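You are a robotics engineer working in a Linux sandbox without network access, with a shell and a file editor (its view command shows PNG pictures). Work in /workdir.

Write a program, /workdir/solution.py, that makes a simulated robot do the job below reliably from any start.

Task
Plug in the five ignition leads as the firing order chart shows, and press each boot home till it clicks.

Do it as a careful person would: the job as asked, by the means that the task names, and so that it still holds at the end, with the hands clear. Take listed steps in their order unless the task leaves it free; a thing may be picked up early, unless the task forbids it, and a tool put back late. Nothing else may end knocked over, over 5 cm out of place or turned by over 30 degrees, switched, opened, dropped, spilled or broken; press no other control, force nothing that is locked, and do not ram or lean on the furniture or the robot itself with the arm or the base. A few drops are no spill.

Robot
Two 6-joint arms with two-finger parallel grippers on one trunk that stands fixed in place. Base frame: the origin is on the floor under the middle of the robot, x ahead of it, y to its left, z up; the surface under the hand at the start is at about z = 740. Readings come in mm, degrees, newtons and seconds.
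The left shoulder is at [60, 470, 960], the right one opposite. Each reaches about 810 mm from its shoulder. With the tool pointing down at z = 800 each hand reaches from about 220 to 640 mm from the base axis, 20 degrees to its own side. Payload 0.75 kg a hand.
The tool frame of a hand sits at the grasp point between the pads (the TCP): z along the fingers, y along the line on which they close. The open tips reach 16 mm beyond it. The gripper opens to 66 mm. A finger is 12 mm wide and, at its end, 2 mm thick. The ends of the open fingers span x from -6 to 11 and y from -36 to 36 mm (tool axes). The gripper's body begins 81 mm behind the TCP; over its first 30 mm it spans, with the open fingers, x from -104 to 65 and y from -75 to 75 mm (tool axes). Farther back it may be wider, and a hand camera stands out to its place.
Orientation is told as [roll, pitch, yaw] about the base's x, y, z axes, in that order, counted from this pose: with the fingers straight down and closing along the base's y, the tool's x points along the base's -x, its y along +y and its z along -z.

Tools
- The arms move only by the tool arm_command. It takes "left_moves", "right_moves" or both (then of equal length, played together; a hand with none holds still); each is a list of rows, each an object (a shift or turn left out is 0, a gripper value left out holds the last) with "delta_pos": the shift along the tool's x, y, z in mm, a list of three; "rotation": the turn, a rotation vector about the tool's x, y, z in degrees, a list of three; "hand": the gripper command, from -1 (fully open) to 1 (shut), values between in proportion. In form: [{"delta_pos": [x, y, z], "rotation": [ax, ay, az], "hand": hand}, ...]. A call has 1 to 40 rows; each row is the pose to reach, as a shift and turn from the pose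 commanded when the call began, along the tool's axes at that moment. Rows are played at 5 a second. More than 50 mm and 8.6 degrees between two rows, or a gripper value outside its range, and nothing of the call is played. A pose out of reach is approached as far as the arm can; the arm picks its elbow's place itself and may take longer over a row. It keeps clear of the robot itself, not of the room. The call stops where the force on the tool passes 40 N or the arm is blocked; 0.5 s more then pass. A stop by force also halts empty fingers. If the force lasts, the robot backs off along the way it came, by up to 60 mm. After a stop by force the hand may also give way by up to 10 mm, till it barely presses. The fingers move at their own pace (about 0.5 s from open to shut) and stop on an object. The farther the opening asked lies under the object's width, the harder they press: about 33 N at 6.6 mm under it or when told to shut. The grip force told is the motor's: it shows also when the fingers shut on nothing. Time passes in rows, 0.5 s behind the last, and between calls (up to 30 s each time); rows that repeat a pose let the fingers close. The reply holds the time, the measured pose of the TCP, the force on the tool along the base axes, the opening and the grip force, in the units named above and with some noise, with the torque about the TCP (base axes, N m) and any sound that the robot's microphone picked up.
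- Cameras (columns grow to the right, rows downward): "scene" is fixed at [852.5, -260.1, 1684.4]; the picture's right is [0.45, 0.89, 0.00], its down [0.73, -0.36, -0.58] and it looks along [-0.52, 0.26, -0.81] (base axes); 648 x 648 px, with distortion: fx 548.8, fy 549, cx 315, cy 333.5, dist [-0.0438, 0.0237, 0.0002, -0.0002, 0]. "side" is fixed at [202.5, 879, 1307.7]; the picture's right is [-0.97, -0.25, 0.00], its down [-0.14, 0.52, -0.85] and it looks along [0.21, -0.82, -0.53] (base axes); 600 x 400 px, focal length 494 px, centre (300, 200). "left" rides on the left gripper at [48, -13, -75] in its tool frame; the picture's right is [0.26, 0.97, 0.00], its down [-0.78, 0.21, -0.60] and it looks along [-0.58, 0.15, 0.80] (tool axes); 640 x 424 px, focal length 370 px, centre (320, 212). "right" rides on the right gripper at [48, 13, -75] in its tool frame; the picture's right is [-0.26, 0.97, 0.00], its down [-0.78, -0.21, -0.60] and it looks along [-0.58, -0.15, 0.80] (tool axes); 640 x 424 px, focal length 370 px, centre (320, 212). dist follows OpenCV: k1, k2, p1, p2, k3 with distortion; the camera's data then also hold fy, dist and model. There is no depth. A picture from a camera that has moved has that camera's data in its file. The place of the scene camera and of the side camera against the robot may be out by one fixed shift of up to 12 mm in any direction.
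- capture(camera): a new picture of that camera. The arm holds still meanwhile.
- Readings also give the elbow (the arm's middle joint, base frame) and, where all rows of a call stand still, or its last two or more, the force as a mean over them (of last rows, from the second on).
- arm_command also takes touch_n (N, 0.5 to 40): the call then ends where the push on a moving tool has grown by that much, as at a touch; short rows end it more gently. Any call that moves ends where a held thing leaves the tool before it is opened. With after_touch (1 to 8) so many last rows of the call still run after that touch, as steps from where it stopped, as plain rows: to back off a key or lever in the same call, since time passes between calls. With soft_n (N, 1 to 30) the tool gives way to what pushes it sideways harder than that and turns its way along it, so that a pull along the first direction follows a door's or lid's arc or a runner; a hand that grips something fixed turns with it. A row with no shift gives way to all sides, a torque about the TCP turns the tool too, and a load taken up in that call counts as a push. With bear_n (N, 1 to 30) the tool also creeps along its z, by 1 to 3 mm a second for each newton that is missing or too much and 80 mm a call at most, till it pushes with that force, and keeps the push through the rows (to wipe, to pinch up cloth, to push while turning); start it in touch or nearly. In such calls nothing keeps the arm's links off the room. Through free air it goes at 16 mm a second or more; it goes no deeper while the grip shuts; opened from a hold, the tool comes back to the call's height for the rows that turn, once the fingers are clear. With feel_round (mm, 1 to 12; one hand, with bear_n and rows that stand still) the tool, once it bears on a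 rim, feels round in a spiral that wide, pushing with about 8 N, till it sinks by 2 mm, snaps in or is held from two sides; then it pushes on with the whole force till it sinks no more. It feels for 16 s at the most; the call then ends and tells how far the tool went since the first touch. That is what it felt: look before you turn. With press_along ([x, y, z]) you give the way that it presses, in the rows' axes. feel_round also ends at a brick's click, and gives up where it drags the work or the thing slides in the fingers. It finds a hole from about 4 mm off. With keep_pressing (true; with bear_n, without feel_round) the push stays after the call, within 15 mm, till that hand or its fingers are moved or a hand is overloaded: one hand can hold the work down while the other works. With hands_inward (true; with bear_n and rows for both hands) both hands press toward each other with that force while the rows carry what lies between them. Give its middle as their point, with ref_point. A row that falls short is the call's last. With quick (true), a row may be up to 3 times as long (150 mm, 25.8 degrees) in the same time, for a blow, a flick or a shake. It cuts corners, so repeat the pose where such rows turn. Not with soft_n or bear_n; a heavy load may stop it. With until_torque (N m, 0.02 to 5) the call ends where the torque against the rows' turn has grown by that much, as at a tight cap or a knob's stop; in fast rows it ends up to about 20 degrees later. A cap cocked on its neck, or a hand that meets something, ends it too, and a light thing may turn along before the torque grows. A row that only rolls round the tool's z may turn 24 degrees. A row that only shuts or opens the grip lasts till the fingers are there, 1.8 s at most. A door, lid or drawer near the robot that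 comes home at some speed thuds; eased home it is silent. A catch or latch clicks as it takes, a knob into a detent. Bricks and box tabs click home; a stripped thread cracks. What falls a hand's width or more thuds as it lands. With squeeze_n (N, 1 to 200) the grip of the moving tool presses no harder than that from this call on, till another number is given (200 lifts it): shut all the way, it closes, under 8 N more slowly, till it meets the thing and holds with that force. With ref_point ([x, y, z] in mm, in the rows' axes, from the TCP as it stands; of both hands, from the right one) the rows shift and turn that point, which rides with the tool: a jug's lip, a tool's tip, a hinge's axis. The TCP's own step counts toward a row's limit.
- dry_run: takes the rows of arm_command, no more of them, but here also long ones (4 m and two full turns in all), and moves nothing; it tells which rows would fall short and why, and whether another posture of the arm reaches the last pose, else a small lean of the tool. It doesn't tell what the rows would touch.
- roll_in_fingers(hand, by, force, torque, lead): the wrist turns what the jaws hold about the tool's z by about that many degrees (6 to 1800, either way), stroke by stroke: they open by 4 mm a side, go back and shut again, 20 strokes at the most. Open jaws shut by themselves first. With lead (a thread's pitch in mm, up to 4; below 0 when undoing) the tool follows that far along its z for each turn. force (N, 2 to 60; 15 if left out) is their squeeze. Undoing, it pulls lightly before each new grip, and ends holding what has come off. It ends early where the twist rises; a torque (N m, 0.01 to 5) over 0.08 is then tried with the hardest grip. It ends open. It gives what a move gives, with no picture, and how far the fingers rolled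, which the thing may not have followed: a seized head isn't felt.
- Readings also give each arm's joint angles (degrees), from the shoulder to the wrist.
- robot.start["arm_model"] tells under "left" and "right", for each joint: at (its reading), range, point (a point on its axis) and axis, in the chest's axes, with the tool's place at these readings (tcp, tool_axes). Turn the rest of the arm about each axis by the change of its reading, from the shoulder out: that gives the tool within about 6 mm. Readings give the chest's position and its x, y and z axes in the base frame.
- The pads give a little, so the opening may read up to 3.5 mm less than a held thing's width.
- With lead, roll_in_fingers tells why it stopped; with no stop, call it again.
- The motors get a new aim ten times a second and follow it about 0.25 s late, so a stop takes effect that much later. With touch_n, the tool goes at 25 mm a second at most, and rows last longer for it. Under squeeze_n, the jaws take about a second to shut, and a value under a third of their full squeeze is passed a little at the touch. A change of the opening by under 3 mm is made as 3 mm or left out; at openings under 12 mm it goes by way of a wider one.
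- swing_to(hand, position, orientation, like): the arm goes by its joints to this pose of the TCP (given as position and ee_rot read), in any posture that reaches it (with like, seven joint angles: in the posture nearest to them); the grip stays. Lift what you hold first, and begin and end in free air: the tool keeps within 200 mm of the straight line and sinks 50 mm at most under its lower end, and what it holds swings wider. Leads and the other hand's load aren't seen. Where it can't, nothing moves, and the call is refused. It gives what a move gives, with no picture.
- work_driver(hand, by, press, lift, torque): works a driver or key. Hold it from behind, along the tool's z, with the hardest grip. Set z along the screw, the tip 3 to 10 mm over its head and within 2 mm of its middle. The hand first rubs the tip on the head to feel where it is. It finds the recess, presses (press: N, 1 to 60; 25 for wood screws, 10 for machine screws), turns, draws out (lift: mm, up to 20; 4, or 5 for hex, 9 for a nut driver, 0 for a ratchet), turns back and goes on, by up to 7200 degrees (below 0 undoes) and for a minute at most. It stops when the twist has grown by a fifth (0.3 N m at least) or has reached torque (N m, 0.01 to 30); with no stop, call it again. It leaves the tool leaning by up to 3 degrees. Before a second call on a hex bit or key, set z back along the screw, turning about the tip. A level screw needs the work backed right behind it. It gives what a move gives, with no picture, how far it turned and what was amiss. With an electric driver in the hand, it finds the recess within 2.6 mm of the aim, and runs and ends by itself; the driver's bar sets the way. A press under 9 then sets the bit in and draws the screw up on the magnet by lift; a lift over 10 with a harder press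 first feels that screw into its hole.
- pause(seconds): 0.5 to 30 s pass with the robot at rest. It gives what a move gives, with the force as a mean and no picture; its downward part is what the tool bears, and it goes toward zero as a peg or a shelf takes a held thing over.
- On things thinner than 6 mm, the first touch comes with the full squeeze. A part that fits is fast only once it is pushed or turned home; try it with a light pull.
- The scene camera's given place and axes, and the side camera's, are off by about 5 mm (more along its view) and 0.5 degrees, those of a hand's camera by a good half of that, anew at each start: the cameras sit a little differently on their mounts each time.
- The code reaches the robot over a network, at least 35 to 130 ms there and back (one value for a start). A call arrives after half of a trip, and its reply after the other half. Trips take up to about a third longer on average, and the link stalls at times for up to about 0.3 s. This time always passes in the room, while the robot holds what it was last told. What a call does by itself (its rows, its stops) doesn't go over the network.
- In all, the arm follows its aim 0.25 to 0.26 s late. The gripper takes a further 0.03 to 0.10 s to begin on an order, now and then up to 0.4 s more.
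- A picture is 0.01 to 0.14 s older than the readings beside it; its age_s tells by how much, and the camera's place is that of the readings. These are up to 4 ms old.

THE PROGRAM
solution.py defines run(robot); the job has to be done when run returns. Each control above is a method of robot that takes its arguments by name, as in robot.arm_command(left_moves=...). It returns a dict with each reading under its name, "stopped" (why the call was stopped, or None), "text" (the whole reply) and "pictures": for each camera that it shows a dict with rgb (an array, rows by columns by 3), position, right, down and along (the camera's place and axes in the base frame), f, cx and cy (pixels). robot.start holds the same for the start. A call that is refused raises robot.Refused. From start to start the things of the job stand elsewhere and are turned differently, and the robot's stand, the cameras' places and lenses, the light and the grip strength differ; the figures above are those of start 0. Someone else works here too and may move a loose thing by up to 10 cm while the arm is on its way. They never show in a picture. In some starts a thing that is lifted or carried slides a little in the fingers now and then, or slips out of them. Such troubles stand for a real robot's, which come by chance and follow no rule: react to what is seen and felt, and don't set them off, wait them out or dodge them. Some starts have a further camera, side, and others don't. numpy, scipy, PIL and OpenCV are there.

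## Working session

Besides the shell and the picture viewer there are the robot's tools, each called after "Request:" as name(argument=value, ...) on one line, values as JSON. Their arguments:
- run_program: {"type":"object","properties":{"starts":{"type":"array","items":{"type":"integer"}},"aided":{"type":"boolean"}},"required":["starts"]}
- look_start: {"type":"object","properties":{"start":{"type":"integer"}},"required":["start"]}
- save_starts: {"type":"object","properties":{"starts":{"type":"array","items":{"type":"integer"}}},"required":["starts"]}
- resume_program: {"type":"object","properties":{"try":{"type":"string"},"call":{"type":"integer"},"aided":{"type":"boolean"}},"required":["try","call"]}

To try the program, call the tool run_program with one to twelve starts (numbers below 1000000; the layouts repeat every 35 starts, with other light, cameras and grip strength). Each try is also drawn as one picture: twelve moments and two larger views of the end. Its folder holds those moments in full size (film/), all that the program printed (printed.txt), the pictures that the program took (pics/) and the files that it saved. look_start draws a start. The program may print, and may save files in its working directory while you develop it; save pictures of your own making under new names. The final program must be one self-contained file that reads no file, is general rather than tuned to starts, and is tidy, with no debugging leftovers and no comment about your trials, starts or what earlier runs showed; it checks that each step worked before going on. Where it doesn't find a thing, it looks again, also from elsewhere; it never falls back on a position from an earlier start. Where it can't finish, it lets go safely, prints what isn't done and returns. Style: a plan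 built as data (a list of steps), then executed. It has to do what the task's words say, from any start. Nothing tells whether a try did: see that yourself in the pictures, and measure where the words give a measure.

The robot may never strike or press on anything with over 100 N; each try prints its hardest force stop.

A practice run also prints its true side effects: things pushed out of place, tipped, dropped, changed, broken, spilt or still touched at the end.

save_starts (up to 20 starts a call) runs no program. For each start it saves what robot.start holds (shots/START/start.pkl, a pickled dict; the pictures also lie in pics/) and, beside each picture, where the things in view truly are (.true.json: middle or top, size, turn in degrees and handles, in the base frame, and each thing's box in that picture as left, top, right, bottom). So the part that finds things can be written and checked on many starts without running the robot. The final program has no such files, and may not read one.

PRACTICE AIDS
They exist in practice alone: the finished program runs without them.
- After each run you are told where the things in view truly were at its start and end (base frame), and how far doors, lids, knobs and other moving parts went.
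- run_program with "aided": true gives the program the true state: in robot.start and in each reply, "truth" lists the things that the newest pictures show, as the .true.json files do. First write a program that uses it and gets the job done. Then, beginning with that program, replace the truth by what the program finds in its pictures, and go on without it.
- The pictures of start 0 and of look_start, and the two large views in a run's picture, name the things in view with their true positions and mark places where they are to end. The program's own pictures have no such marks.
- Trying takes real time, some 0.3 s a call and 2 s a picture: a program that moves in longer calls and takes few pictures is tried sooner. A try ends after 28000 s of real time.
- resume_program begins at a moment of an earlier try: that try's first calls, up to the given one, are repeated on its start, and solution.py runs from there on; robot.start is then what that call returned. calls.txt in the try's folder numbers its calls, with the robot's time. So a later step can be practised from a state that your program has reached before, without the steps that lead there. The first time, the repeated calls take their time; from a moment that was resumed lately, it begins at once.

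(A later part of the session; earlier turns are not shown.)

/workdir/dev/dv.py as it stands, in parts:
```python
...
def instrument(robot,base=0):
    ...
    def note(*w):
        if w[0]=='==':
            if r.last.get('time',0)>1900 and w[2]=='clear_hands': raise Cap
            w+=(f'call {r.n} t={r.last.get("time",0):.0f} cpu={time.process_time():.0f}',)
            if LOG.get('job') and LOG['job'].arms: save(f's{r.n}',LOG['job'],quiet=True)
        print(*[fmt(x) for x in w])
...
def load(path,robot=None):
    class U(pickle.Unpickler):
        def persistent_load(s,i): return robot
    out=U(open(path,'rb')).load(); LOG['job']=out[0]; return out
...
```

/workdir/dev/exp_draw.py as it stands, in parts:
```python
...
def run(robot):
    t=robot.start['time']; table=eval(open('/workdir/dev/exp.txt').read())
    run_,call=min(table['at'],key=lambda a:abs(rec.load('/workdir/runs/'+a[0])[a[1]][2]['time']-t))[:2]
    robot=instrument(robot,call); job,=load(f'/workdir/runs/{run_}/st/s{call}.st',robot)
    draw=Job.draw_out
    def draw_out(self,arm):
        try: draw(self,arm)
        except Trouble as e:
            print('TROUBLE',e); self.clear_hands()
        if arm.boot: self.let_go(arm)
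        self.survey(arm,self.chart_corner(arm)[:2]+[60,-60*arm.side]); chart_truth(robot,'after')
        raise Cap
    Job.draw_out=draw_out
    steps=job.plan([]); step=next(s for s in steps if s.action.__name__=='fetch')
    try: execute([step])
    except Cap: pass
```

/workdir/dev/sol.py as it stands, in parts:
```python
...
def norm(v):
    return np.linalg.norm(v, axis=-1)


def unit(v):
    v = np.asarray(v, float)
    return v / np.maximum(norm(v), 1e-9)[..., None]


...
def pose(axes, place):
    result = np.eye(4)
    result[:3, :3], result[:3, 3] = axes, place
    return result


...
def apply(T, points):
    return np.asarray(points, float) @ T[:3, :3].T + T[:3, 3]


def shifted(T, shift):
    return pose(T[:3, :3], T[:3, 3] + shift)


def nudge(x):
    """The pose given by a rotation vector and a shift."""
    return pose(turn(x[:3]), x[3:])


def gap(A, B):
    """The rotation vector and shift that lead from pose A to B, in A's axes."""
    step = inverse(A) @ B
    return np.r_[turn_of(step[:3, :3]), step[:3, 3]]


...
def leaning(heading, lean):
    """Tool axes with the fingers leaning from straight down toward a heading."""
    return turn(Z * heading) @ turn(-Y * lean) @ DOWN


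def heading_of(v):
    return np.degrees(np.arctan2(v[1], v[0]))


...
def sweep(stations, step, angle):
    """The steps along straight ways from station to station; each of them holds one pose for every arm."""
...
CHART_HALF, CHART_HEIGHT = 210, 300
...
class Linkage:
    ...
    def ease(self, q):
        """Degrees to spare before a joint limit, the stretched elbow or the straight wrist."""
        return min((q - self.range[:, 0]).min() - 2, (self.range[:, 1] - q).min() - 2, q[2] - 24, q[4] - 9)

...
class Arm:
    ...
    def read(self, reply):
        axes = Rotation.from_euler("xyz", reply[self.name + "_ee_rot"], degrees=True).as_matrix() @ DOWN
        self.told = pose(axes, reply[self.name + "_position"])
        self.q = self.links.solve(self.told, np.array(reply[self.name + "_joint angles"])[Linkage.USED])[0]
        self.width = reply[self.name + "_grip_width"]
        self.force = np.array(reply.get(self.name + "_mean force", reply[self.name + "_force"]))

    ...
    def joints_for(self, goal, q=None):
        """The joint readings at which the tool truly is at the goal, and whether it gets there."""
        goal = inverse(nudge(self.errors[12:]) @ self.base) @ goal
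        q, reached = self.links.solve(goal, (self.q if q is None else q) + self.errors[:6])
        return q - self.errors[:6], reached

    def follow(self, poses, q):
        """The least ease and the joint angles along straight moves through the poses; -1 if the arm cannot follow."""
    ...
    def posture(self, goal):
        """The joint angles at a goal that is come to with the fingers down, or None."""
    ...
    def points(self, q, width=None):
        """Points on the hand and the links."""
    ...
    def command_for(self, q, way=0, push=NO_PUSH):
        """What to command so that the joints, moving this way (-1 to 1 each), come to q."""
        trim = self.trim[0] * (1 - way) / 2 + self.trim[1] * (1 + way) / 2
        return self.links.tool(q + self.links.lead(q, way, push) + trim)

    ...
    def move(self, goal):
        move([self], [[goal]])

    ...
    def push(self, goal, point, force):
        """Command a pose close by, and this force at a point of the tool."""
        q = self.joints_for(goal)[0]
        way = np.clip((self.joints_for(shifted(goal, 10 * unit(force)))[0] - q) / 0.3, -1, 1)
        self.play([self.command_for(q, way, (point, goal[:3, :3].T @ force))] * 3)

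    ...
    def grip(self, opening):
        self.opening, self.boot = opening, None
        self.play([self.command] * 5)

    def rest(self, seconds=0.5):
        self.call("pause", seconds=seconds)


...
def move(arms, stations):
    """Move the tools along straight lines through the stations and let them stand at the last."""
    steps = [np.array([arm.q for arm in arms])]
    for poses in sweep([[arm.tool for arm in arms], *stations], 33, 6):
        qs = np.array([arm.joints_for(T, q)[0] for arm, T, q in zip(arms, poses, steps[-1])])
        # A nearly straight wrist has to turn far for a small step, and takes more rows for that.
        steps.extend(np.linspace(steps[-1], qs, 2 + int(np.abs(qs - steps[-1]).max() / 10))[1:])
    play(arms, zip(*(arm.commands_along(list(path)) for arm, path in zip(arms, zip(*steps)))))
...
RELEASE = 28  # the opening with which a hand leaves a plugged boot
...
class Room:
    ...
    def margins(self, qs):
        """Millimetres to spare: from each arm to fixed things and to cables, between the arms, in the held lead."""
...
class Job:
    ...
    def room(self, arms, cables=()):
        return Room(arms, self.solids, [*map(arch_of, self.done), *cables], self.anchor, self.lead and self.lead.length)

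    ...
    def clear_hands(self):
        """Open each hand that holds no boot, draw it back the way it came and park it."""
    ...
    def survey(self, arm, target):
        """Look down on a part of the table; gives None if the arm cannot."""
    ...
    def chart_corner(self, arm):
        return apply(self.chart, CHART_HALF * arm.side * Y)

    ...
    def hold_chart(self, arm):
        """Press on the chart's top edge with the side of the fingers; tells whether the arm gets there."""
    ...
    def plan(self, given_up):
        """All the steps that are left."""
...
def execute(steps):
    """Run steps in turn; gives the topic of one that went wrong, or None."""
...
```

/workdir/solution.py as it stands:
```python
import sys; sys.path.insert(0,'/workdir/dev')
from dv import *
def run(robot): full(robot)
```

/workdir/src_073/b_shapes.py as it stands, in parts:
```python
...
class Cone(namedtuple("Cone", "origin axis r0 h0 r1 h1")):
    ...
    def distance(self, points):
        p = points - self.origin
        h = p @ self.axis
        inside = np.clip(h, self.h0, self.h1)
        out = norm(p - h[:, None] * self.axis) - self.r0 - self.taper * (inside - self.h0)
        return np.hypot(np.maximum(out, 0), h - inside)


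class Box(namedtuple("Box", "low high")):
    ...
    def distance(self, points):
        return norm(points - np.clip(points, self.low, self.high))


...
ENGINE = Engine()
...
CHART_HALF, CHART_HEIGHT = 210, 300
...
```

View /workdir/v/a.png

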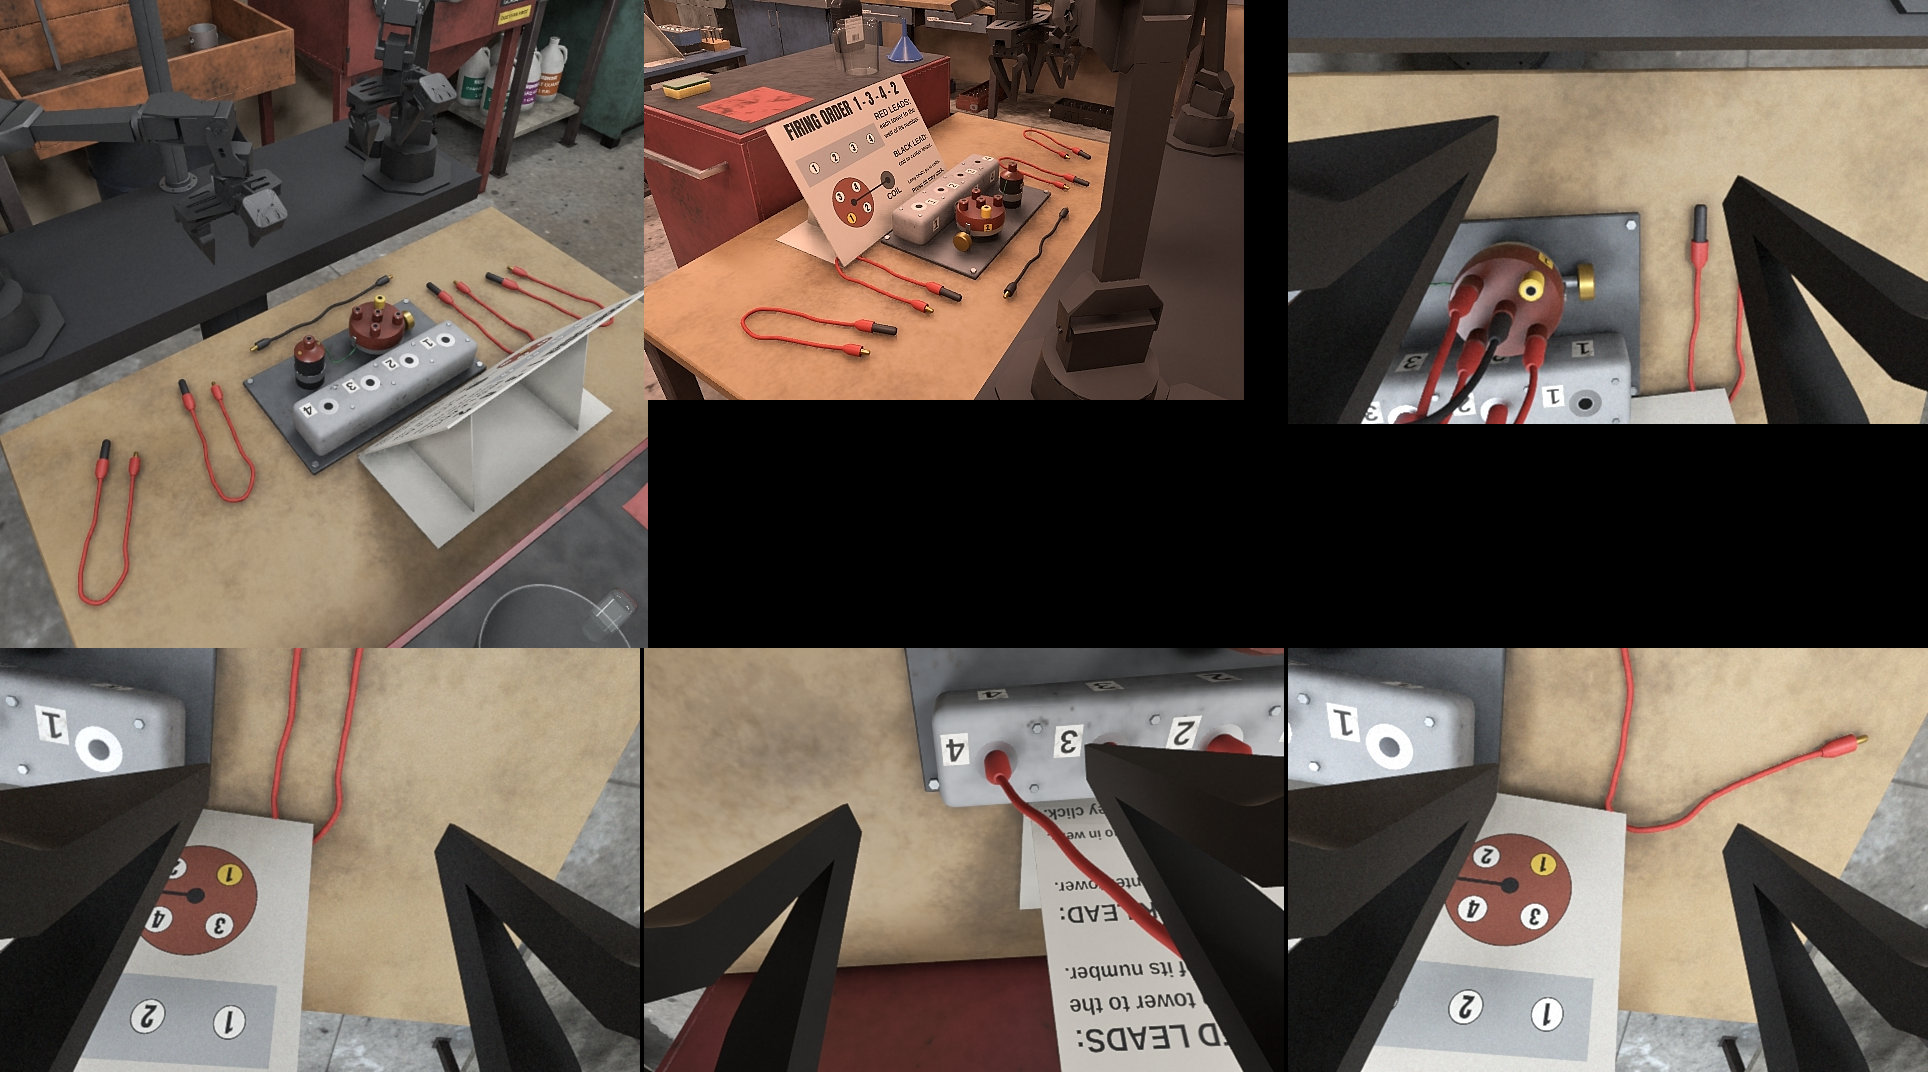

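```bash
cd /workdir; cat src/e_room.py; sed -n 190,222p src/c_view.py; sed -n 145,156p src/b_shapes.py; grep -n "def leaning" -A8 src/a_geom.py; grep -n "def sweep" -A14 src/*.py
```

```text
# --------------------------------------------------------------- finding ways

Lead = namedtuple("Lead", "name boots sockets length")
# A short boot goes in first, since it is the easier one to draw out again.
LEADS = [Lead(f"red lead {n}", (SHORT, LONG), (f"tower {n}", f"well {n}"), 430) for n in WELLS]
LEADS.append(Lead("black lead", (BLACK, BLACK), ("coil", "centre tower"), 275))

# One end of a lead: the hand that plugs it in, with what heading and at what angle to the fingers.
# A hand that holds its boot askew may have to stop short of home and take it anew.
End = namedtuple("End", "boot socket arm heading angle stop_short", defaults=[0])
RELEASE = 28  # the opening with which a hand leaves a plugged boot
FIRM = 7  # how deep a boot has to be in its socket to stand by itself
BITE = 7.5  # how far in from the fingers' corner a boot's axis lies
ANGLES = {LONG.pin: (49, 52), SHORT.pin: (55, 60)}  # between the fingers and a boot, by the length of its pin


def cable_of(lead):
    return cable_between(*zip(lead.boots, (standing(SOCKETS[socket]) for socket in lead.sockets)), lead.length)


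@lru_cache(None)
def arch_of(lead):
    """Points that fill the arch of a plugged lead."""
    return np.concatenate([np.linspace(point, [*point[:2], 110], 8) for point in cable_of(lead)])


def least_distance(solids, points):
    return min((solid.distance(points).min(initial=np.inf) for solid in solids), default=np.inf)


def furniture_distance(points, floor=0.0):
    """How near the points come to the engine, the table and the chart that leans back behind the engine."""
    behind = points[np.abs(points[:, 1] + 65) < 350]
    chart = 0.9 * (155 + 0.5 * behind[:, 2] - behind[:, 0]).min(initial=np.inf) if len(behind) else np.inf
    return min(ENGINE.distance(points).min(), points[:, 2].min() - floor, chart)


def socket_poses(end, hold):
    """The tool's poses short of the socket, over it and with the boot home."""
    home = standing(SOCKETS[end.socket], end.heading) @ inverse(hold)
    back = turn(Z * end.heading) @ -X
    return (shifted(home, Z * (end.boot.pin + 40) + 40 * back), shifted(home, Z * (end.boot.pin + 10)),
            shifted(home, Z * end.stop_short), shifted(home, Z * (25 + end.stop_short) + 45 * back))


class Way:
    """One way for a hand to plug in an end, rated by how much it has to spare (1 is plenty, 0 nothing)."""

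    def __init__(self, end, hold):
        self.end, self.spare, self.rooms = end, -1, {}
        arm, poses = end.arm, socket_poses(end, hold)
        ease, path = arm.follow(poses, arm.posture(poses[0]))
        if ease < 0:
            return
        hands = np.concatenate([arm.points(q, RELEASE) for q in path])
        pins = np.linspace(*(apply(T @ hold, end.boot.tip) for T in poses[:2]), 5)
        points, self.hands = np.r_[hands[norm(hands - SOCKETS[end.socket]) > 26], pins], hands[::7]
        self.points = points[(norm(points[:, :2] - [50, -60]) < 240) & (points[:, 2] < 340)]
        self.parts = ease, furniture_distance(points)
        self.spare = min(ease / 14, (furniture_distance(points) - 2) / 9, arm.slab.distance(hands).min() / 20 - 1, 1)

    def rating(self, leads):
        """The rating once these leads are in."""
        for lead in leads:
            if lead.name not in self.rooms and self.spare > 0:
                solids = [solid for end in zip(lead.boots, lead.sockets) for solid in seated_solids(*end)]
                self.rooms[lead.name] = ((least_distance(solids, self.points) - 2) / 10,
                                         cKDTree(cable_of(lead)).query(self.points)[0].min())
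        rooms = [self.rooms[lead.name] for lead in leads if self.spare > 0]
        crowding = sum(0.1 * (1 - ramp(cable, 5, 40)) for _, cable in rooms)
        spare = min([self.spare] + [boots for boots, _ in rooms])
        return spare * (1 - crowding) if spare > 0 else spare


def headings_for(arm):
    return -arm.side * np.arange(-30, 121, 7.5)


def ranked(ways, leads):
    """The ways that work once these leads are in, best first."""
    return sorted((way for way in ways if way.rating(leads) > 0), key=lambda way: -way.rating(leads))


def arrange(arms, leads, done):
    """The order of the leads and the ways of plugging them in that leave the most to spare."""
    ways = {}
    for lead, k, arm in product(leads, (0, 1), arms):
        boot, socket = lead.boots[k], lead.sockets[k]
        ways[socket, arm] = ranked((Way(End(boot, socket, arm, heading, angle), hold_for(angle, BITE))
                                    for heading in headings_for(arm) for angle in ANGLES[boot.pin]), [])

    @lru_cache(None)
    def apart(a, b):
        return ramp(cKDTree(a.hands).query(b.hands, distance_upper_bound=90)[0].min(), 40, 80)

    @lru_cache(None)
    def best_pair(lead, before):
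        leads, best = done + list(before), (np.inf, None)
        for hands in (arms, arms[::-1]):
            for pair in product(*(ranked(ways[choice], leads)[:6] for choice in zip(lead.sockets, hands))):
                cost = sum(1 / way.rating(leads) + 0.002 * abs(way.end.heading + 55 * way.end.arm.side) for way in pair)
                if cost < best[0] and apart(*pair) > 0 and cost / apart(*pair) < best[0]:
                    best = cost / apart(*pair), [way.end for way in pair]
        return best

    def steps(order):
        return [best_pair(lead, frozenset(order[:k])) for k, lead in enumerate(order)]

    order = min(permutations(leads), key=lambda order: sum(cost for cost, _ in steps(order)))
    return [(lead, ends) for lead, (_, ends) in zip(order, steps(order))]


class Room:
    """What stands in the way of one or both arms. A held lead ends in the other hand, at the anchor, or dangles."""

    VIAS = ((0.1, 0.9), (0.5,), (0, 1), (0, 0.5, 1), (0, 0.5), (0.5, 1), (0,), (1,))
    DANGLING = np.array([(150, 0, 0), (190, 0, -100), (150, 50, -200), (150, -50, -200),
                         (120, 50, -280), (120, -50, -280)])

    def __init__(self, arms, solids, cables, anchor, length):
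        self.arms, self.solids, self.anchor, self.length = arms, solids + [arms[0].slab], anchor, length
        self.still = cKDTree(arms[0].other.points(arms[0].other.q))
        self.cables = cKDTree(np.concatenate([[(0, 0, -100)], *cables]))

    def holders(self, qs):
        """The arms that hold a boot, each with its tool's pose."""
        moving = dict(zip(self.arms, qs))
        return [(arm, arm.true_tool(moving.get(arm, arm.q))) for arm in (self.arms[0], self.arms[0].other) if arm.boot]

    def span(self, qs):
        """The slack in a lead that is fast at both ends, and its far end's bearing and height from each hand."""
        holders = self.holders(qs)
        ends = [apply(tool @ arm.hold, arm.boot.tail - 30 * Z) for arm, tool in holders]
        ends += [] if self.anchor is None else [self.anchor]
        if len(ends) < 2:
            return 1000, np.zeros(1), np.zeros(1)
        ways = np.subtract(ends[::-1], ends)[:len(holders)]
        bearings = np.array([heading_of(way) - facing(tool) for way, (_, tool) in zip(ways, holders)])
        return self.length - 85 - norm(ways[0]), wrapped(bearings), ways[:, 2]

    def margins(self, qs):
        """Millimetres to spare: from each arm to fixed things and to cables, between the arms, in the held lead."""
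        margins, bodies, slack = [], [], self.span(qs)[0]
        for arm, q in zip(self.arms, qs):
            points = arm.points(q)
            if arm.boot:
                points = np.r_[points, apply(arm.true_tool(q) @ arm.hold, [arm.boot.tip, arm.boot.tip / 2])]
            margins += [min(furniture_distance(points), least_distance(self.solids, points[points[:, 2] < 220])) - 20,
                        min(self.cables.query(points, distance_upper_bound=70)[0].min(), 70) - 35]
            bodies.append(points)
        other = self.still if len(bodies) == 1 else cKDTree(bodies[1])
        return np.array(margins + [min(other.query(bodies[0], distance_upper_bound=80)[0].min(), 80) - 45, slack])

    def crowding(self, qs, margins):
        """How likely a cable is brushed, snagged or strained."""
        cables, holders, (_, bearings, heights) = margins[1:-2:2], self.holders(qs), self.span(qs)
        total = (4 - ramp(cables, -30, 30) - 3 * ramp(cables, -35, -20)).sum() + 1 - ramp(margins[-1], -10, 40)
        # A cable that runs off low behind a hand catches on the gripper's motor.
        total += 2 * ramp(np.abs(bearings), 75, 115) @ (1 - ramp(heights, 170, 290))
        if len(holders) == 1 and self.anchor is None and self.arms[0].boot:
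            lead = holders[0][1][:3, 3] + self.DANGLING @ turn(Z * facing(holders[0][1])).T
            lead[:, 2] = np.maximum(lead[:, 2], 60)
            total += 2 - 2 * ramp(min(furniture_distance(lead), self.cables.query(lead)[0].min()), 10, 50)
        return total

    def cost(self, stations, least, limit):
        """The cost of moving through the stations; infinite if a margin is too small or the lead winds round a hand."""
        total, qs = 0, [arm.q for arm in self.arms]
        eases, bearings = [min(arm.links.ease(arm.q) - 1, 0) for arm in self.arms], self.span(qs)[1]
        widest = np.maximum(np.abs(bearings) + 5, 145)
        for poses in sweep(stations, 40, 10):
            before, (qs, reached) = qs, zip(*(arm.joints_for(T, q) for arm, T, q in zip(self.arms, poses, qs)))
            if not all(reached) or any(arm.links.ease(q) < ease for arm, q, ease in zip(self.arms, qs, eases)):
                return np.inf
            margins, bearings = self.margins(qs), bearings + wrapped(self.span(qs)[1] - bearings)
            total += 10 + 0.3 * np.abs(np.subtract(qs, before)).max() + 40 * self.crowding(qs, margins)
            if (margins < least(poses)).any() or (np.abs(bearings) > widest).any() or total > limit:
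                return np.inf
        return total

    @staticmethod
    def via(start, goal, share, spread, random):
        """A random pose on the way from start to goal; at either end it lies back along the fingers."""
        if share in (0, 1):
            back = (start, goal)[share] @ nudge([0, 0, 0, 0, 0, -random.uniform(0, 130)])
            return shifted(back, Z * random.uniform(0, 90))
        T = blend(start, goal, share)
        if random.random() < 0.5:
            T = pose(leaning(facing(T) + random.normal(0, 15 * spread), random.uniform(0, 45)), T[:3, 3])
        return shifted(T, random.normal(0, 50 * spread, 3) + Z * random.uniform(0, 160))

    def route(self, goals, random, tries):
        """Stations that lead to the goals through free air, or None."""
        starts, qs = [arm.tool for arm in self.arms], [arm.posture(goal) for arm, goal in zip(self.arms, goals)]
        if any(q is None for q in qs):
            return None
        ends = (starts, self.margins([arm.q for arm in self.arms])), (goals, self.margins(qs))
        if (ends[1][1] < [-18, -35] * len(qs) + [-20, -25]).any():
            return None

        def least(poses):
            """Margins may be short at either end of the way, but have to grow with the distance from it."""
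            bounds = [margins + rate * np.r_[np.repeat([norm((A - B)[:3, 3]) for A, B in zip(poses, end)], 2), 0, 0]
                      for end, margins in ends]
            return np.minimum(np.min(bounds, axis=0) - 4, 0)

        best, lowest, found = None, np.inf, 0
        for k in range(tries):
            rate, shares = 0.2 - 0.2 * ramp(k, 0.4 * tries, 0.8 * tries), self.VIAS[k % len(self.VIAS)] if k else ()
            spread = min(k / 30, 1.5)
            vias = [[self.via(A, B, share, spread, random) for A, B in zip(starts, goals)] for share in shares]
            cost = self.cost([starts, *vias, goals], least, lowest)
            if cost < lowest:
                best, lowest, found = [*vias, goals], cost, found or k + 1
            if best and (k > found + 60 * len(qs) or lowest < 16 * len([*sweep([starts, goals], 40, 10)])):
                break
        note("route", [arm.name for arm in self.arms], found, k, lowest)
        return best
    return view.pose @ inverse(fit.pose), fit


def seek_chart(views):
    """Search behind the engine for the chart: its pose, and how well its edges show (0 to 1)."""
    best = np.array([205.0, -60, 0])
    for step, counts in ((7, (9, 28, 4)), (2, (4, 4, 4)), (0.7, (3, 3, 3))):
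        maps = [view.edge_maps(0.6 + 0.6 * step) for view in views]
        xs, ys, yaws = (middle + size * np.arange(-count, count + 1)
                        for middle, count, size in zip(best, counts, (step, step, 0.4 * step)))
        places, found = np.array(list(product(xs, ys, [0]))), []
        for yaw in yaws:
            frame, votes, shown = chart_pose(0, 0, yaw), 0, 100
            points = (places[:, None] + apply(frame, CHART_EDGES[0])).reshape(-1, 3)
            tangents = np.tile(CHART_EDGES[1] @ frame[:3, :3].T, (len(places), 1))
            for view, edges in zip(views, maps):
                pixels, normals = view.edge_pixels(points, tangents)
                seen, values = view.shows(pixels), np.zeros(len(points))
                u, v = np.round(pixels[seen]).astype(int).T
                values[seen] = edges[direction_bins(normals[seen]), v, u]
                votes = votes + values.reshape(len(places), -1).sum(1)
                shown = shown + seen.reshape(len(places), -1).sum(1)
            found.append(((votes / shown).max(), *places[(votes / shown).argmax(), :2], yaw))
        share, *best = max(found)
    return chart_pose(*best), share


def fit_boot(view, boot, guess, doubt, reach=3.0):
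    """The boot's pose near the guess; doubt tells how far off that may be (turns and shifts, its own axes)."""
    prior, x = np.diag(1 / np.array(doubt, float) ** 2), np.zeros(6)
    widest = np.clip(reach * view.focal[0] / norm(guess[:3, 3] - view.eye), 3, 24)
    for reach in [*np.round(np.geomspace(widest, 2, 3 + int(widest / 5))), 2]:
        now = guess @ nudge(x)
        return ndimage.map_coordinates(self.distances, (points - [-120, -320, 0]).T / 4, order=1, mode="nearest")


ENGINE = Engine()

# The chart's frame sits in the middle of its board's lower edge, with z up the board and x into it.
CHART_HALF, CHART_HEIGHT = 210, 300
CHART_EDGES = joined([rectangle(CHART_HEIGHT / 2 * Z, CHART_HALF * Y, CHART_HEIGHT / 2 * Z, 16),
                      circle(np.array([0, 112, 96]), X, 52, 12), circle(np.array([0, -3, 96]), X, 21.5, 9)])


def chart_pose(x, y, yaw):
82:def leaning(heading, lean):
83-    """Tool axes with the fingers leaning from straight down toward a heading."""
84-    return turn(Z * heading) @ turn(-Y * lean) @ DOWN
85-
86-
87-def heading_of(v):
88-    return np.degrees(np.arctan2(v[1], v[0]))
89-
90-
src/a_geom.py:109:def sweep(stations, step, angle):
src/a_geom.py-110-    """The steps along straight ways from station to station; each of them holds one pose for every arm."""
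src/a_geom.py-111-    for starts, goals in zip(stations, stations[1:]):
src/a_geom.py-112-        gaps = np.array([gap(A, B) for A, B in zip(starts, goals)])
src/a_geom.py-113-        count = int(np.ceil(max(norm(gaps[:, :3]).max() / angle, norm(gaps[:, 3:]).max() / step, 1)))
src/a_geom.py-114-        for k in range(1, count + 1):
src/a_geom.py-115-            yield [A @ nudge(x * k / count) for A, x in zip(starts, gaps)]
src/a_geom.py-116-
src/a_geom.py-117-
src/a_geom.py-118-def slopes(function, x, step=0.01):
src/a_geom.py-119-    """A function's value and Jacobian."""
src/a_geom.py-120-    value = function(x)
src/a_geom.py-121-    return value, np.array([(function(x + step * e) - value) / step for e in np.eye(len(x))]).T
src/a_geom.py-122-
src/a_geom.py-123-
```

```bash
cd /workdir/dev; head -50 exp_block.py | cut -c1-200; sed -n 155,160p ../src/b_shapes.py; cat > t40.py <<'E'
from dv import *
np.set_printoptions(suppress=True,precision=0,linewidth=200)
for run,call,name in (('073_start297',398,'right'),('073_start367',396,'right'),('068_start198',427,'left')):
    job,=load(f'/workdir/runs/{run}/st/s{call}.st'); arm=next(a for a in job.arms if a.name==name)
    print(run, 'shoulder',apply(arm.base,arm.links.points[1]),'range',arm.links.range.T, 'chart',job.chart[:3,3])
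    C=job.chart[:3,:3]; room=job.room([arm])
    for h in (120,170,220,270):
      for a in (-30,-15,0,15,30,45):
        for flip in (1,-1):
            along=C@(np.cos(np.radians(a))*-arm.side*Y+np.sin(np.radians(a))*Z); y=flip*C@X
            axes=np.c_[np.cross(y,along),y,along]
            tool=pose(axes,apply(job.chart,[1.5,arm.side*(CHART_HALF-5),h])); before=tool@nudge([0,0,0,0,0,-60])
            q=arm.posture(before); ease,path=arm.follow([before,tool],q)
            if ease>0:
                pts=arm.points(path[-1],30)
                print(h,a,flip,'ease %.0f'%ease,path[-1],'margins',room.margins(path[:1]),room.margins(path[-1:]),'eng %.0f z %.0f'%(ENGINE.distance(pts).min(),pts[:,2].min()),'x-axis z %.2f'%axes[2,0])
E
python3 t40.py
```

```text
import sys; sys.path.insert(0,'/workdir/dev')
from dv import *
def run(robot):
    R=rec.load('/workdir/runs/058_start72'); kw=R[364][1]
    done=0; last={n:np.eye(4) for n in('left','right')}
    for upto in (8,13,17,20,23,26,29):
        mv={}
        for n in last:
            rows=kw[n+'_moves'][done:upto]; Ts=[nudge(np.r_[r['rotation'],r['delta_pos']]) for r in rows]
            mv[n+'_moves']=[{'rotation':gap(last[n],T)[:3].tolist(),'delta_pos':gap(last[n],T)[3:].tolist(),'hand':1} for T in Ts]; last[n]=Ts[-1]
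        r=robot.arm_command(**mv); done=upto
        print(upto,r['stopped'],[(r[n+'_position'],r[n+'_force']) for n in last])
        for c in('scene','side'):
            im=robot.capture(camera=c)['pictures'][c]['rgb']; cv2.imwrite(f'b_{upto:02d}_{c}.png',im[...,::-1])
        if r['stopped']: break

def chart_pose(x, y, yaw):
    return pose(turn(Z * yaw) @ turn(30 * Y), [x, y, 6.3])


# ----------------------------------------------------------------- the boots
073_start297 shoulder [-330. -586.  220.] range [[-175. -104.    2. -175. -105. -175.]
 [ 175.   70.  178.  175.  126.  175.]] chart [172.  32.   6.]
073_start367 shoulder [-330. -580.  220.] range [[-175. -104.    2. -175. -105. -175.]
 [ 175.   70.  178.  175.  126.  175.]] chart [172.  32.   6.]
068_start198 shoulder [-335.  457.  220.] range [[-175. -104.    2. -175. -105. -175.]
 [ 175.   70.  178.  175.  126.  175.]] chart [ 171. -120.    6.]
```

```bash
cd /workdir/dev; cat > t40.py <<'E'
from dv import *
np.set_printoptions(suppress=True,precision=0,linewidth=200)
def post(self,goal):
        shoulder = apply(self.base, self.links.points[1])
        out = (goal[:3, 3] - shoulder) * [1, 1, 0]
        start = pose(leaning(heading_of(out), 0), shoulder + 380 * unit(out))
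        q = self.joints_for(start, np.array([-self.side * heading_of(out), 10, 85, 0, 85, 0]))[0]
        for T, in sweep([[start], [goal]], 150, 15):
            q, reached = self.joints_for(T, q)
        return q,reached,self.links.ease(q)
for run,call,name in (('073_start297',398,'right'),('068_start198',427,'left')):
    job,=load(f'/workdir/runs/{run}/st/s{call}.st'); arm=next(a for a in job.arms if a.name==name)
    print(arm.links.points, arm.links.home[:3,3])
    C=job.chart[:3,:3]; room=job.room([arm])
    for h in (100,200):
      for a in (-15,15,45):
        for flip in (1,-1):
            along=C@(np.cos(np.radians(a))*-arm.side*Y+np.sin(np.radians(a))*Z); y=flip*C@X
            axes=np.c_[np.cross(y,along),y,along]
            tool=pose(axes,apply(job.chart,[1.5,arm.side*(CHART_HALF-5),h]))
            print(h,a,flip,post(arm,tool),'%.2f'%axes[2,0])
E
python3 t40.py
```

```text
[[  60. -470.  912.]
 [  60. -470.  960.]
 [ 135. -336. 1225.]
 [ 231. -164. 1259.]
 [ 279.  -78. 1276.]
 [ 278.  -80. 1172.]] [ 277.  -82. 1077.]
100 -15 1 (array([ 21.,  87.,  10.,  75.,  74., 120.]), False, np.float64(-18.844869254204824)) 0.84
100 -15 -1 (array([ 21.,  82.,  20.,  77.,  74., -65.]), False, np.float64(-14.071478616740208)) -0.84
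100 15 1 (array([ 22.,  95.,  11., 110.,  66., 100.]), False, np.float64(-27.145526858190735)) 0.84
100 15 -1 (array([ 22.,  95.,  11., 110.,  66., -80.]), False, np.float64(-27.126093341118647)) -0.84
100 45 1 (array([  29.,  104.,    8., -211.,   67.,   78.]), False, np.float64(-38.4542348743166)) 0.61
100 45 -1 (array([  29.,  107.,    3.,  148.,   65., -101.]), False, np.float64(-38.67042145066348)) -0.61
200 -15 1 (array([ 19.,  80.,   8.,  73.,  78., 128.]), False, np.float64(-15.636334436974444)) 0.84
200 -15 -1 (array([ 19.,  72.,  23.,  73.,  75., -58.]), False, np.float64(-4.253575705593946)) -0.84
200 15 1 (array([ 21.,  84.,  15., 108.,  64., 106.]), False, np.float64(-16.457037850718805)) 0.84
200 15 -1 (array([ 21.,  82.,  20., 109.,  65., -76.]), False, np.float64(-13.914026057988096)) -0.84
200 45 1 (array([  27.,   89.,   21., -212.,   66.,   80.]), False, np.float64(-39.43028188467051)) 0.61
200 45 -1 (array([  27.,   87.,   25.,  148.,   67., -101.]), False, np.float64(-18.760656274637896)) -0.61
[[  60.  470.  912.]
 [  60.  470.  960.]
 [ 146.  311. 1207.]
 [ 240.  136. 1231.]
 [ 287.   48. 1243.]
 [ 286.   50. 1138.]] [ 285.   52. 1043.]
100 -15 1 (array([ 19.,  92.,  -0.,  74.,  78., -59.]), False, np.float64(-24.451181424346156)) -0.84
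100 -15 -1 (array([ 19.,  90.,   5.,  74.,  78., 118.]), False, np.float64(-21.79477793007173)) 0.84
100 15 1 (array([  20.,   81.,   42.,  113.,   74., -100.]), True, np.float64(-12.61482762623153)) -0.84
100 15 -1 (array([ 20.,  81.,  43., 114.,  74.,  80.]), True, np.float64(-12.592123430234466)) 0.84
100 45 1 (array([  27.,   92.,   36.,  148.,   82., -113.]), True, np.float64(-23.863695438423434)) -0.61
100 45 -1 (array([  27.,   92.,   36., -212.,   82.,   67.]), True, np.float64(-38.55338245745341)) 0.61
200 -15 1 (array([ 17.,  82.,   4.,  71.,  80., -53.]), False, np.float64(-20.099846318104248)) -0.84
200 -15 -1 (array([ 17.,  75.,  18.,  73.,  78., 119.]), False, np.float64(-7.393732195738195)) 0.84
200 15 1 (array([ 19.,  91.,   4., 103.,  65., -71.]), False, np.float64(-22.57651514482704)) -0.84
200 15 -1 (array([ 19.,  84.,  17., 106.,  67., 102.]), False, np.float64(-16.223677518326113)) 0.84
200 45 1 (array([  25.,   91.,   19.,  144.,   68., -102.]), True, np.float64(-22.555514981757568)) -0.61
200 45 -1 (array([  25.,   90.,   20., -215.,   68.,   78.]), True, np.float64(-42.378948626069246)) 0.61
```

```bash
cd /workdir/dev; sed -n 347,353p ../runs/073_start297/log.txt | cut -c1-200; cat > t40.py <<'E'
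from dv import *
np.set_printoptions(suppress=True,precision=0,linewidth=200)
def post(self,goal):
        shoulder = apply(self.base, self.links.points[1])
        out = (goal[:3, 3] - shoulder) * [1, 1, 0]
        start = pose(leaning(heading_of(out), 0), shoulder + 380 * unit(out))
        q = self.joints_for(start, np.array([-self.side * heading_of(out), 10, 85, 0, 85, 0]))[0]
        for T, in sweep([[start], [goal]], 150, 15):
            q, reached = self.joints_for(T, q)
        return q,reached,round(self.links.ease(q),1)
for run,call,name in (('073_start297',398,'right'),('073_start367',396,'right'),('073_start402',435,'right')):
    job,=load(f'/workdir/runs/{run}/st/s{call}.st'); arm=next(a for a in job.arms if a.name==name)
    shoulder, point = apply(arm.base, arm.links.points[1]), np.array([12, 0, 2]); print(run,shoulder,arm.errors)
    for inward, lean in product((25, 9), (72, 78, 84, 90)):
            place = apply(job.chart, [1.5, arm.side * (CHART_HALF - inward), CHART_HEIGHT])
            axes = leaning(heading_of(place - shoulder), lean)
            tool = pose(axes, place - axes @ point)
            print(inward,lean,*post(arm,tool))
E
python3 t40.py; ls ../runs | grep -E "_start(2|37|72|107|142|177)$"
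```

```text
v76@418 refind [ 0.16 0.36 -0. 0.3 -0.3 -0.68] [1.0]
v77@423 refind [-0.21 -0.04 -0. 0.23 0.37 -0.27] [0.95]
grasp Grasp(angle=np.int64(60), roll=0, bite=7.5, opening=34.0)
width 14.4
red lead 1: the lead lies against the chart, and the chart cannot be held
== the hands clear_hands call 428 t=760 cpu=74
route ['left'] 1 0 72.67
073_start297 [-330. -586.  220.] [-1.  0. -0.  2.  1. -3. -0. -0. -0. -2. -1. -2. -0. -0. -0. -3.  4. -1.]
25 72 [34. 61. 25. -1. 21.  2.] False 1.2
25 78 [34. 64. 22.  0. 15.  1.] True -1.7
25 84 [34. 61. 33.  9.  2. -8.] True -7.4
25 90 [34. 60. 37. -7. -9.  8.] True -17.7
9 72 [33. 64. 17. -1. 25.  2.] True -6.7
9 78 [33. 58. 33.  1.  9. -0.] True 0.3
9 84 [ 33.  57.  40. -45.  -2.  46.] False -11.3
9 90 [ 33.  57.  43.  -5. -12.   7.] True -20.8
073_start367 [-330. -580.  220.] [-1.  0. -0.  2.  1. -3.  0. -0. -0. -1.  2. -3. -0. -0. -0. -4. -2. -0.]
25 72 [34. 61. 25. -2. 21.  2.] False 0.6
25 78 [34. 65. 21. -1. 15.  2.] True -3.2
25 84 [34. 61. 32.  2.  2. -1.] True -7.1
25 90 [34. 61. 36. -4. -8.  4.] True -17.4
9 72 [33. 67. 13. -2. 27.  2.] True -11.0
9 78 [33. 59. 33. -1. 10.  2.] True 0.6
9 84 [ 33.  57.  39. -20.  -2.  21.] False -10.8
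9 90 [ 33.  57.  43.  -3. -12.   4.] True -20.6
073_start402 [-344. -579.  220.] [-1.  0. -0.  2.  1. -3. -0.  0.  0. -2.  2. -3.  0.  0.  0.  9. -2. -1.]
25 72 [34. 60. 26. -4. 20.  5.] False 1.6
25 78 [34. 64. 21. -4. 15.  6.] True -2.9
25 84 [ 34.  61.  32. -14.   2.  15.] True -7.0
25 90 [34. 60. 37.  4. -8. -2.] True -17.4
9 72 [33. 66. 14. -3. 27.  5.] True -10.1
9 78 [33. 58. 33. -6. 10.  7.] True 0.7
9 84 [ 33.  57.  40.  56.  -2. -55.] False -11.2
9 90 [ 33.  57.  43.   2. -12.  -1.] True -20.5
036_start37
058_start72
059_start72
063_start107
064_start142
068_start142
068_start177
```

```bash
cd /workdir/dev; cat > exp_draw2.py <<'E'
import sys; sys.path.insert(0,'/workdir/dev')
from dv import *
def chart_truth(robot,tag):
    for cam in ('side','scene','left','right'):
        try: t=robot.capture(camera=cam).get('truth') or []
        except Exception: continue
        c=[x for x in t if 'chart' in x['name']]
        if c: print('TRUTH',tag,cam,c[0]['centre'],{k:v for k,v in c[0].items() if 'turn' in k or 'yaw' in k}); return
    print('TRUTH',tag,None)
def run(robot):
    t=robot.start['time']; table=eval(open('/workdir/dev/exp.txt').read())
    run_,call=min(table['at'],key=lambda a:abs(rec.load('/workdir/runs/'+a[0])[a[1]][2]['time']-t))[:2]
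    robot=instrument(robot,call); job,=load(f'/workdir/runs/{run_}/st/s{call}.st',robot)
    mode=table['mode']; slant=table.get('slant',-0.5)
    def draw_out(self,arm):
        corner = self.chart_corner(arm)
        ways = ([shifted(arm.tool, 15 * (X + Z))]
                + [pose(leaning(-arm.side * heading, lean), corner + [slant * out, arm.side * out, 15 + up]) for out in (170, 420)]
                for lean, up in ((-35, 10), (-25, 25), (-10, 38), (5, 45)) for heading in (70, 40))
        way = next((way for way in ways if arm.follow([arm.tool, *way], arm.q)[0] > 3), None)
        chart_truth(robot,'before')
        def show(tag,T): sol.note(tag, round(robot.last['time']), arm.tool[:3, 3], round(norm(gap(arm.links.tool(arm.q),arm.command)[3:])), round(norm(gap(arm.tool,T)[3:])), arm.force, arm.other.tool[:3, 3], arm.other.force)
        try:
            assert self.hold_chart(arm.other)
            chart_truth(robot,'held')
            move([arm], [[T] for T in way[:2]])
            if mode=='dwell':
                n=0
                for T, in sweep([[T] for T in way[1:]], 8, 10):
                    arm.push(T, np.zeros(3), unit(T[:3, 3] - corner)); show('drawn',T)
                    while norm(gap(arm.tool, T)[3:])>table['lag'] and n<table['n']:
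                        arm.rest(3); show('  dwell',T); n+=1
                        if n%5==1: chart_truth(robot,'dwell')
                    if n>=table['n'] or norm(T[:3, 3] - corner) > 320 and norm(gap(arm.tool, T)[3:]) < 10: break
            if mode=='bear':
                for T, in sweep([[T] for T in way[1:]], 12, 10):
                    arm.push(T, np.zeros(3), unit(T[:3, 3] - corner)); show('drawn',T)
                    if norm(gap(arm.tool, T)[3:])>30: break
                for f in table['forces']:
                    d=arm.tool[:3,:3].T@unit(way[2][:3,3]-way[1][:3,3])
                    r=robot.arm_command(**{arm.name+'_moves':[{'delta_pos':[0,0,0],'rotation':[0,0,0]}]*15},bear_n=f,press_along=d.tolist())
                    print(r['text'][:300].replace('\n',' | ')); arm.read(r); arm.other.read(r); show(f'bear {f}',T); chart_truth(robot,'bear')
                    if norm(arm.tool[:3,3]-corner)>310 or r['stopped']: break
                arm.command=arm.command_for(arm.q)
            chart_truth(robot,'end'); arm.move(arm.tool)
        except Trouble as e: print('TROUBLE',e); chart_truth(robot,'trouble'); arm.move(arm.tool)
        arm.way_out = shifted(arm.tool, 70 * Z); arm.grip(RELEASE); self.clear_hands()
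        self.survey(arm,self.chart_corner(arm)[:2]-[30,0]); chart_truth(robot,'after')
        raise Cap
    Job.draw_out=draw_out
    steps=job.plan([]); step=next(s for s in steps if s.action.__name__=='fetch')
    try: execute([step])
    except Cap: pass
E
echo "{'at':[('073_start402',435),('068_start198',427)],'mode':'dwell','lag':46,'n':20}" > exp.txt; cp exp_draw2.py ../solution.py; sed -n 433,438p ../runs/073_start402/calls.txt | cut -c1-150
```

```text
433 783.0 s arm_command
434 784.5 s arm_command
435 792.0 s arm_command
436 794.6 s arm_command
437 794.7 s capture
438 797.2 s arm_command
```

Request:
resume_program(try="073_start402", call=435, aided=true)

```text
start 402: the program ran to its end; ended at 928 s after 74 calls; force stops 0; side effects: none; picture: runs/074_start402/film.png
truly, at the start (base frame, mm): red ignition lead middle [531.0, 514.0, 744.0]; red short boot middle [405.0, 499.0, 748.0], turned 108.0 degrees; red long boot middle [410.0, 446.0, 749.0], turned 108.0 degrees; red ignition lead middle [498.0, 339.0, 746.0]; red short boot middle [374.0, 363.0, 748.0], turned 91.0 degrees; red long boot middle [363.0, 311.0, 749.0], turned 90.0 degrees; red ignition lead middle [442.0, -242.0, 744.0]; red short boot middle [326.0, -193.0, 748.0], turned 79.0 degrees; red long boot middle [304.0, -242.0, 749.0], turned 78.0 degrees; red ignition lead middle [477.0, -457.0, 744.0]; red short boot middle [382.0, -374.0, 748.0], turned 60.0 degrees; red long boot middle [346.0, -413.0, 749.0], turned 60.0 degrees; black ignition lead middle [268.0, 86.0, 744.0]; black short boot middle [263.0, 243.0, 748.0], turned 2.0 degrees; black short boot middle [274.0, -71.0, 748.0], turned -178.0 degrees
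truly, at the end (base frame, mm): red ignition lead middle [444.0, 100.0, 949.0]; red short boot middle [372.0, 84.0, 843.0], turned 92.0 degrees; red long boot middle [508.0, 93.0, 811.0], turned -83.0 degrees; red ignition lead middle [453.0, 474.0, 744.0]; red short boot middle [407.0, 646.0, 748.0], turned 21.0 degrees; red long boot middle [323.0, 343.0, 749.0], turned 128.0 degrees; red ignition lead middle [470.0, 69.0, 952.0]; red short boot middle [424.0, 136.0, 843.0], turned 114.0 degrees; red long boot middle [508.0, 7.0, 811.0], turned 97.0 degrees; red ignition lead middle [478.0, 4.0, 950.0]; red short boot middle [424.0, 84.0, 843.0], turned 33.0 degrees; red long boot middle [508.0, -78.0, 811.0], turned 90.0 degrees; black ignition lead middle [395.0, 40.0, 931.0]; black short boot middle [398.0, 110.0, 843.0], turned -15.0 degrees; black short boot middle [398.0, -40.0, 863.0], turned 138.0 degrees; firing order chart middle [667.0, 150.0, 873.0], turned -92.0 degrees
```

```bash
cd /workdir; grep -E "TRUTH|drawn|dwell|TROUBLE|held|stopped" runs/074_start402/log.txt | cut -c1-170
```

```text
TRUTH before side [668.0, 144.0, 874.0] {'yaw': -89.0}
chart held 15 78 [-2.68 1.81 -1.31] [16.15 14.3 1.18]
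chart held 15 78 [-1.85 0.69 -1.84] [-7.2 -5.88 4.58]
chart held 15 78 [-1.8 0.76 -2.12] [-7.2 -2.64 10.37]
chart held 15 78 [-1.89 0.21 -1.94] [ 9.16 8.62 15.21]
chart held 15 78 [-3.12 -0.14 -2.39] [-0.27 4.15 15.9 ]
chart held 15 78 [-2.81 -0.72 -2.53] [ 5.4 7.01 19.84]
chart held 15 78 [-3.28 -0.82 -2.6 ] [10.27 13.01 21.89]
TRUTH held side [667.0, 143.0, 874.0] {'yaw': -89.0}
drawn 860 [ 79.97 417.24 31.18] 16 2 [10.22 -3.09 -6.01] [ 324.31 -161.44 274.93] [-0.86 4.27 20.67]
drawn 861 [ 77.13 422.26 31.7 ] 16 4 [10.22 -3.95 -5.43] [ 324.33 -161.58 274.91] [-1.49 4.01 21.08]
drawn 862 [ 74.91 426.68 32.32] 16 8 [10.86 -4.28 -5.59] [ 324.43 -161.67 274.91] [-1.56 3.94 20.86]
drawn 864 [ 72.68 429.72 32.15] 18 12 [10.85 -5.51 -5.61] [ 324.53 -161.77 274.91] [-1.82 3.57 21. ]
drawn 865 [ 70.96 431.26 31. ] 23 18 [11.38 -7.54 -5.71] [ 324.72 -161.76 275.02] [-2.26 3.35 21.02]
drawn 866 [ 68.24 432.7 31.25] 28 23 [11.84 -9.38 -5.97] [ 324.81 -161.85 275.02] [-2.49 3.21 20.76]
drawn 867 [ 66.94 435.66 32.08] 32 28 [ 12.68 -11.17 -5.26] [ 324.81 -161.97 275.11] [-2.33 3.36 21.38]
drawn 868 [ 66.25 439.5 33.1 ] 35 32 [ 12.17 -13.04 -5.58] [ 324.78 -161.93 275.12] [-2.45 2.88 21.27]
drawn 870 [ 64.42 442.54 31.93] 39 37 [ 14.15 -14.88 -5.71] [ 324.59 -161.64 275.22] [-2.38 3.3 21.05]
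drawn 871 [ 60.27 449.07 31.87] 40 37 [ 13.98 -15.64 -5.36] [ 324.21 -161.25 275.31] [-2.52 3.49 21.13]
drawn 872 [ 57.86 451.3 31.61] 45 42 [ 14.22 -16.78 -5.8 ] [ 323.99 -161.32 275.53] [-1.91 3.43 20.89]
drawn 873 [ 56.24 455.86 31.54] 48 45 [ 15.08 -18.63 -5.68] [ 323.8 -160.93 275.62] [-1.95 3.61 21.13]
drawn 874 [ 55.71 458.63 31.26] 53 50 [ 15.42 -20.15 -6. ] [ 323.4 -160. 275.63] [-1.67 4.11 21.21]
 dwell 878 [ 52.59 469.47 31.93] 42 39 [ 12.14 -15.23 -4.84] [ 319.17 -153.57 276.14] [-1.23 5.08 21.15]
TRUTH dwell side [654.0, 155.0, 886.0] {'yaw': -87.0}
drawn 879 [ 51.27 470.3 32.64] 48 46 [ 14.34 -17.38 -4.54] [ 319.17 -153.47 276.04] [-1.07 5.09 21.05]
drawn 880 [ 50.75 471.59 31.39] 55 52 [ 14.88 -20.75 -5.06] [ 319.08 -153.27 276.14] [-1.26 5.19 21.29]
 dwell 884 [ 50.73 471.99 31.77] 54 52 [ 14.32 -20.53 -4.66] [ 318.79 -152.88 276.33] [-0.66 5.35 20.91]
 dwell 888 [ 50.53 472.09 32.07] 54 52 [ 13.72 -20.37 -4.52] [ 318.69 -152.69 276.33] [ 0.65 6.07 20.85]
 dwell 891 [ 50.93 472.32 32.57] 54 52 [ 12.39 -20.11 -4.03] [ 318.6 -152.47 276.34] [ 0.7 6.28 20.83]
 dwell 895 [ 50.83 472.52 32.77] 54 52 [ 11.4 -19.78 -3.61] [ 318.41 -152.49 276.14] [ 0.57 6.23 20.79]
 dwell 898 [ 51.73 472.95 33.76] 53 52 [ 10.52 -19.49 -3.13] [ 318.32 -152.19 276.04] [ 0.62 6.26 20.77]
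TRUTH dwell side [654.0, 157.0, 886.0] {'yaw': -87.0}
 dwell 902 [ 30.37 521.41 36.63] 8 6 [ 5.56 -6.27 -1.57] [ 318.7 -153. 275.83] [-1.08 4.36 21.12]
drawn 903 [ 25.59 526.32 34.37] 11 3 [ 5.97 -0.14 -2.84] [ 318.92 -153.33 275.82] [-1.66 3.97 21.34]
drawn 904 [ 21.83 533.04 32.31] 13 1 [ 6.4 0.04 -3.71] [ 319.01 -153.52 275.83] [-1.72 3.77 21.08]
TRUTH end side [655.0, 157.0, 887.0] {'yaw': -87.0}
v10@508 TRUTH after side [667.0, 150.0, 873.0] {'yaw': -92.0}
```

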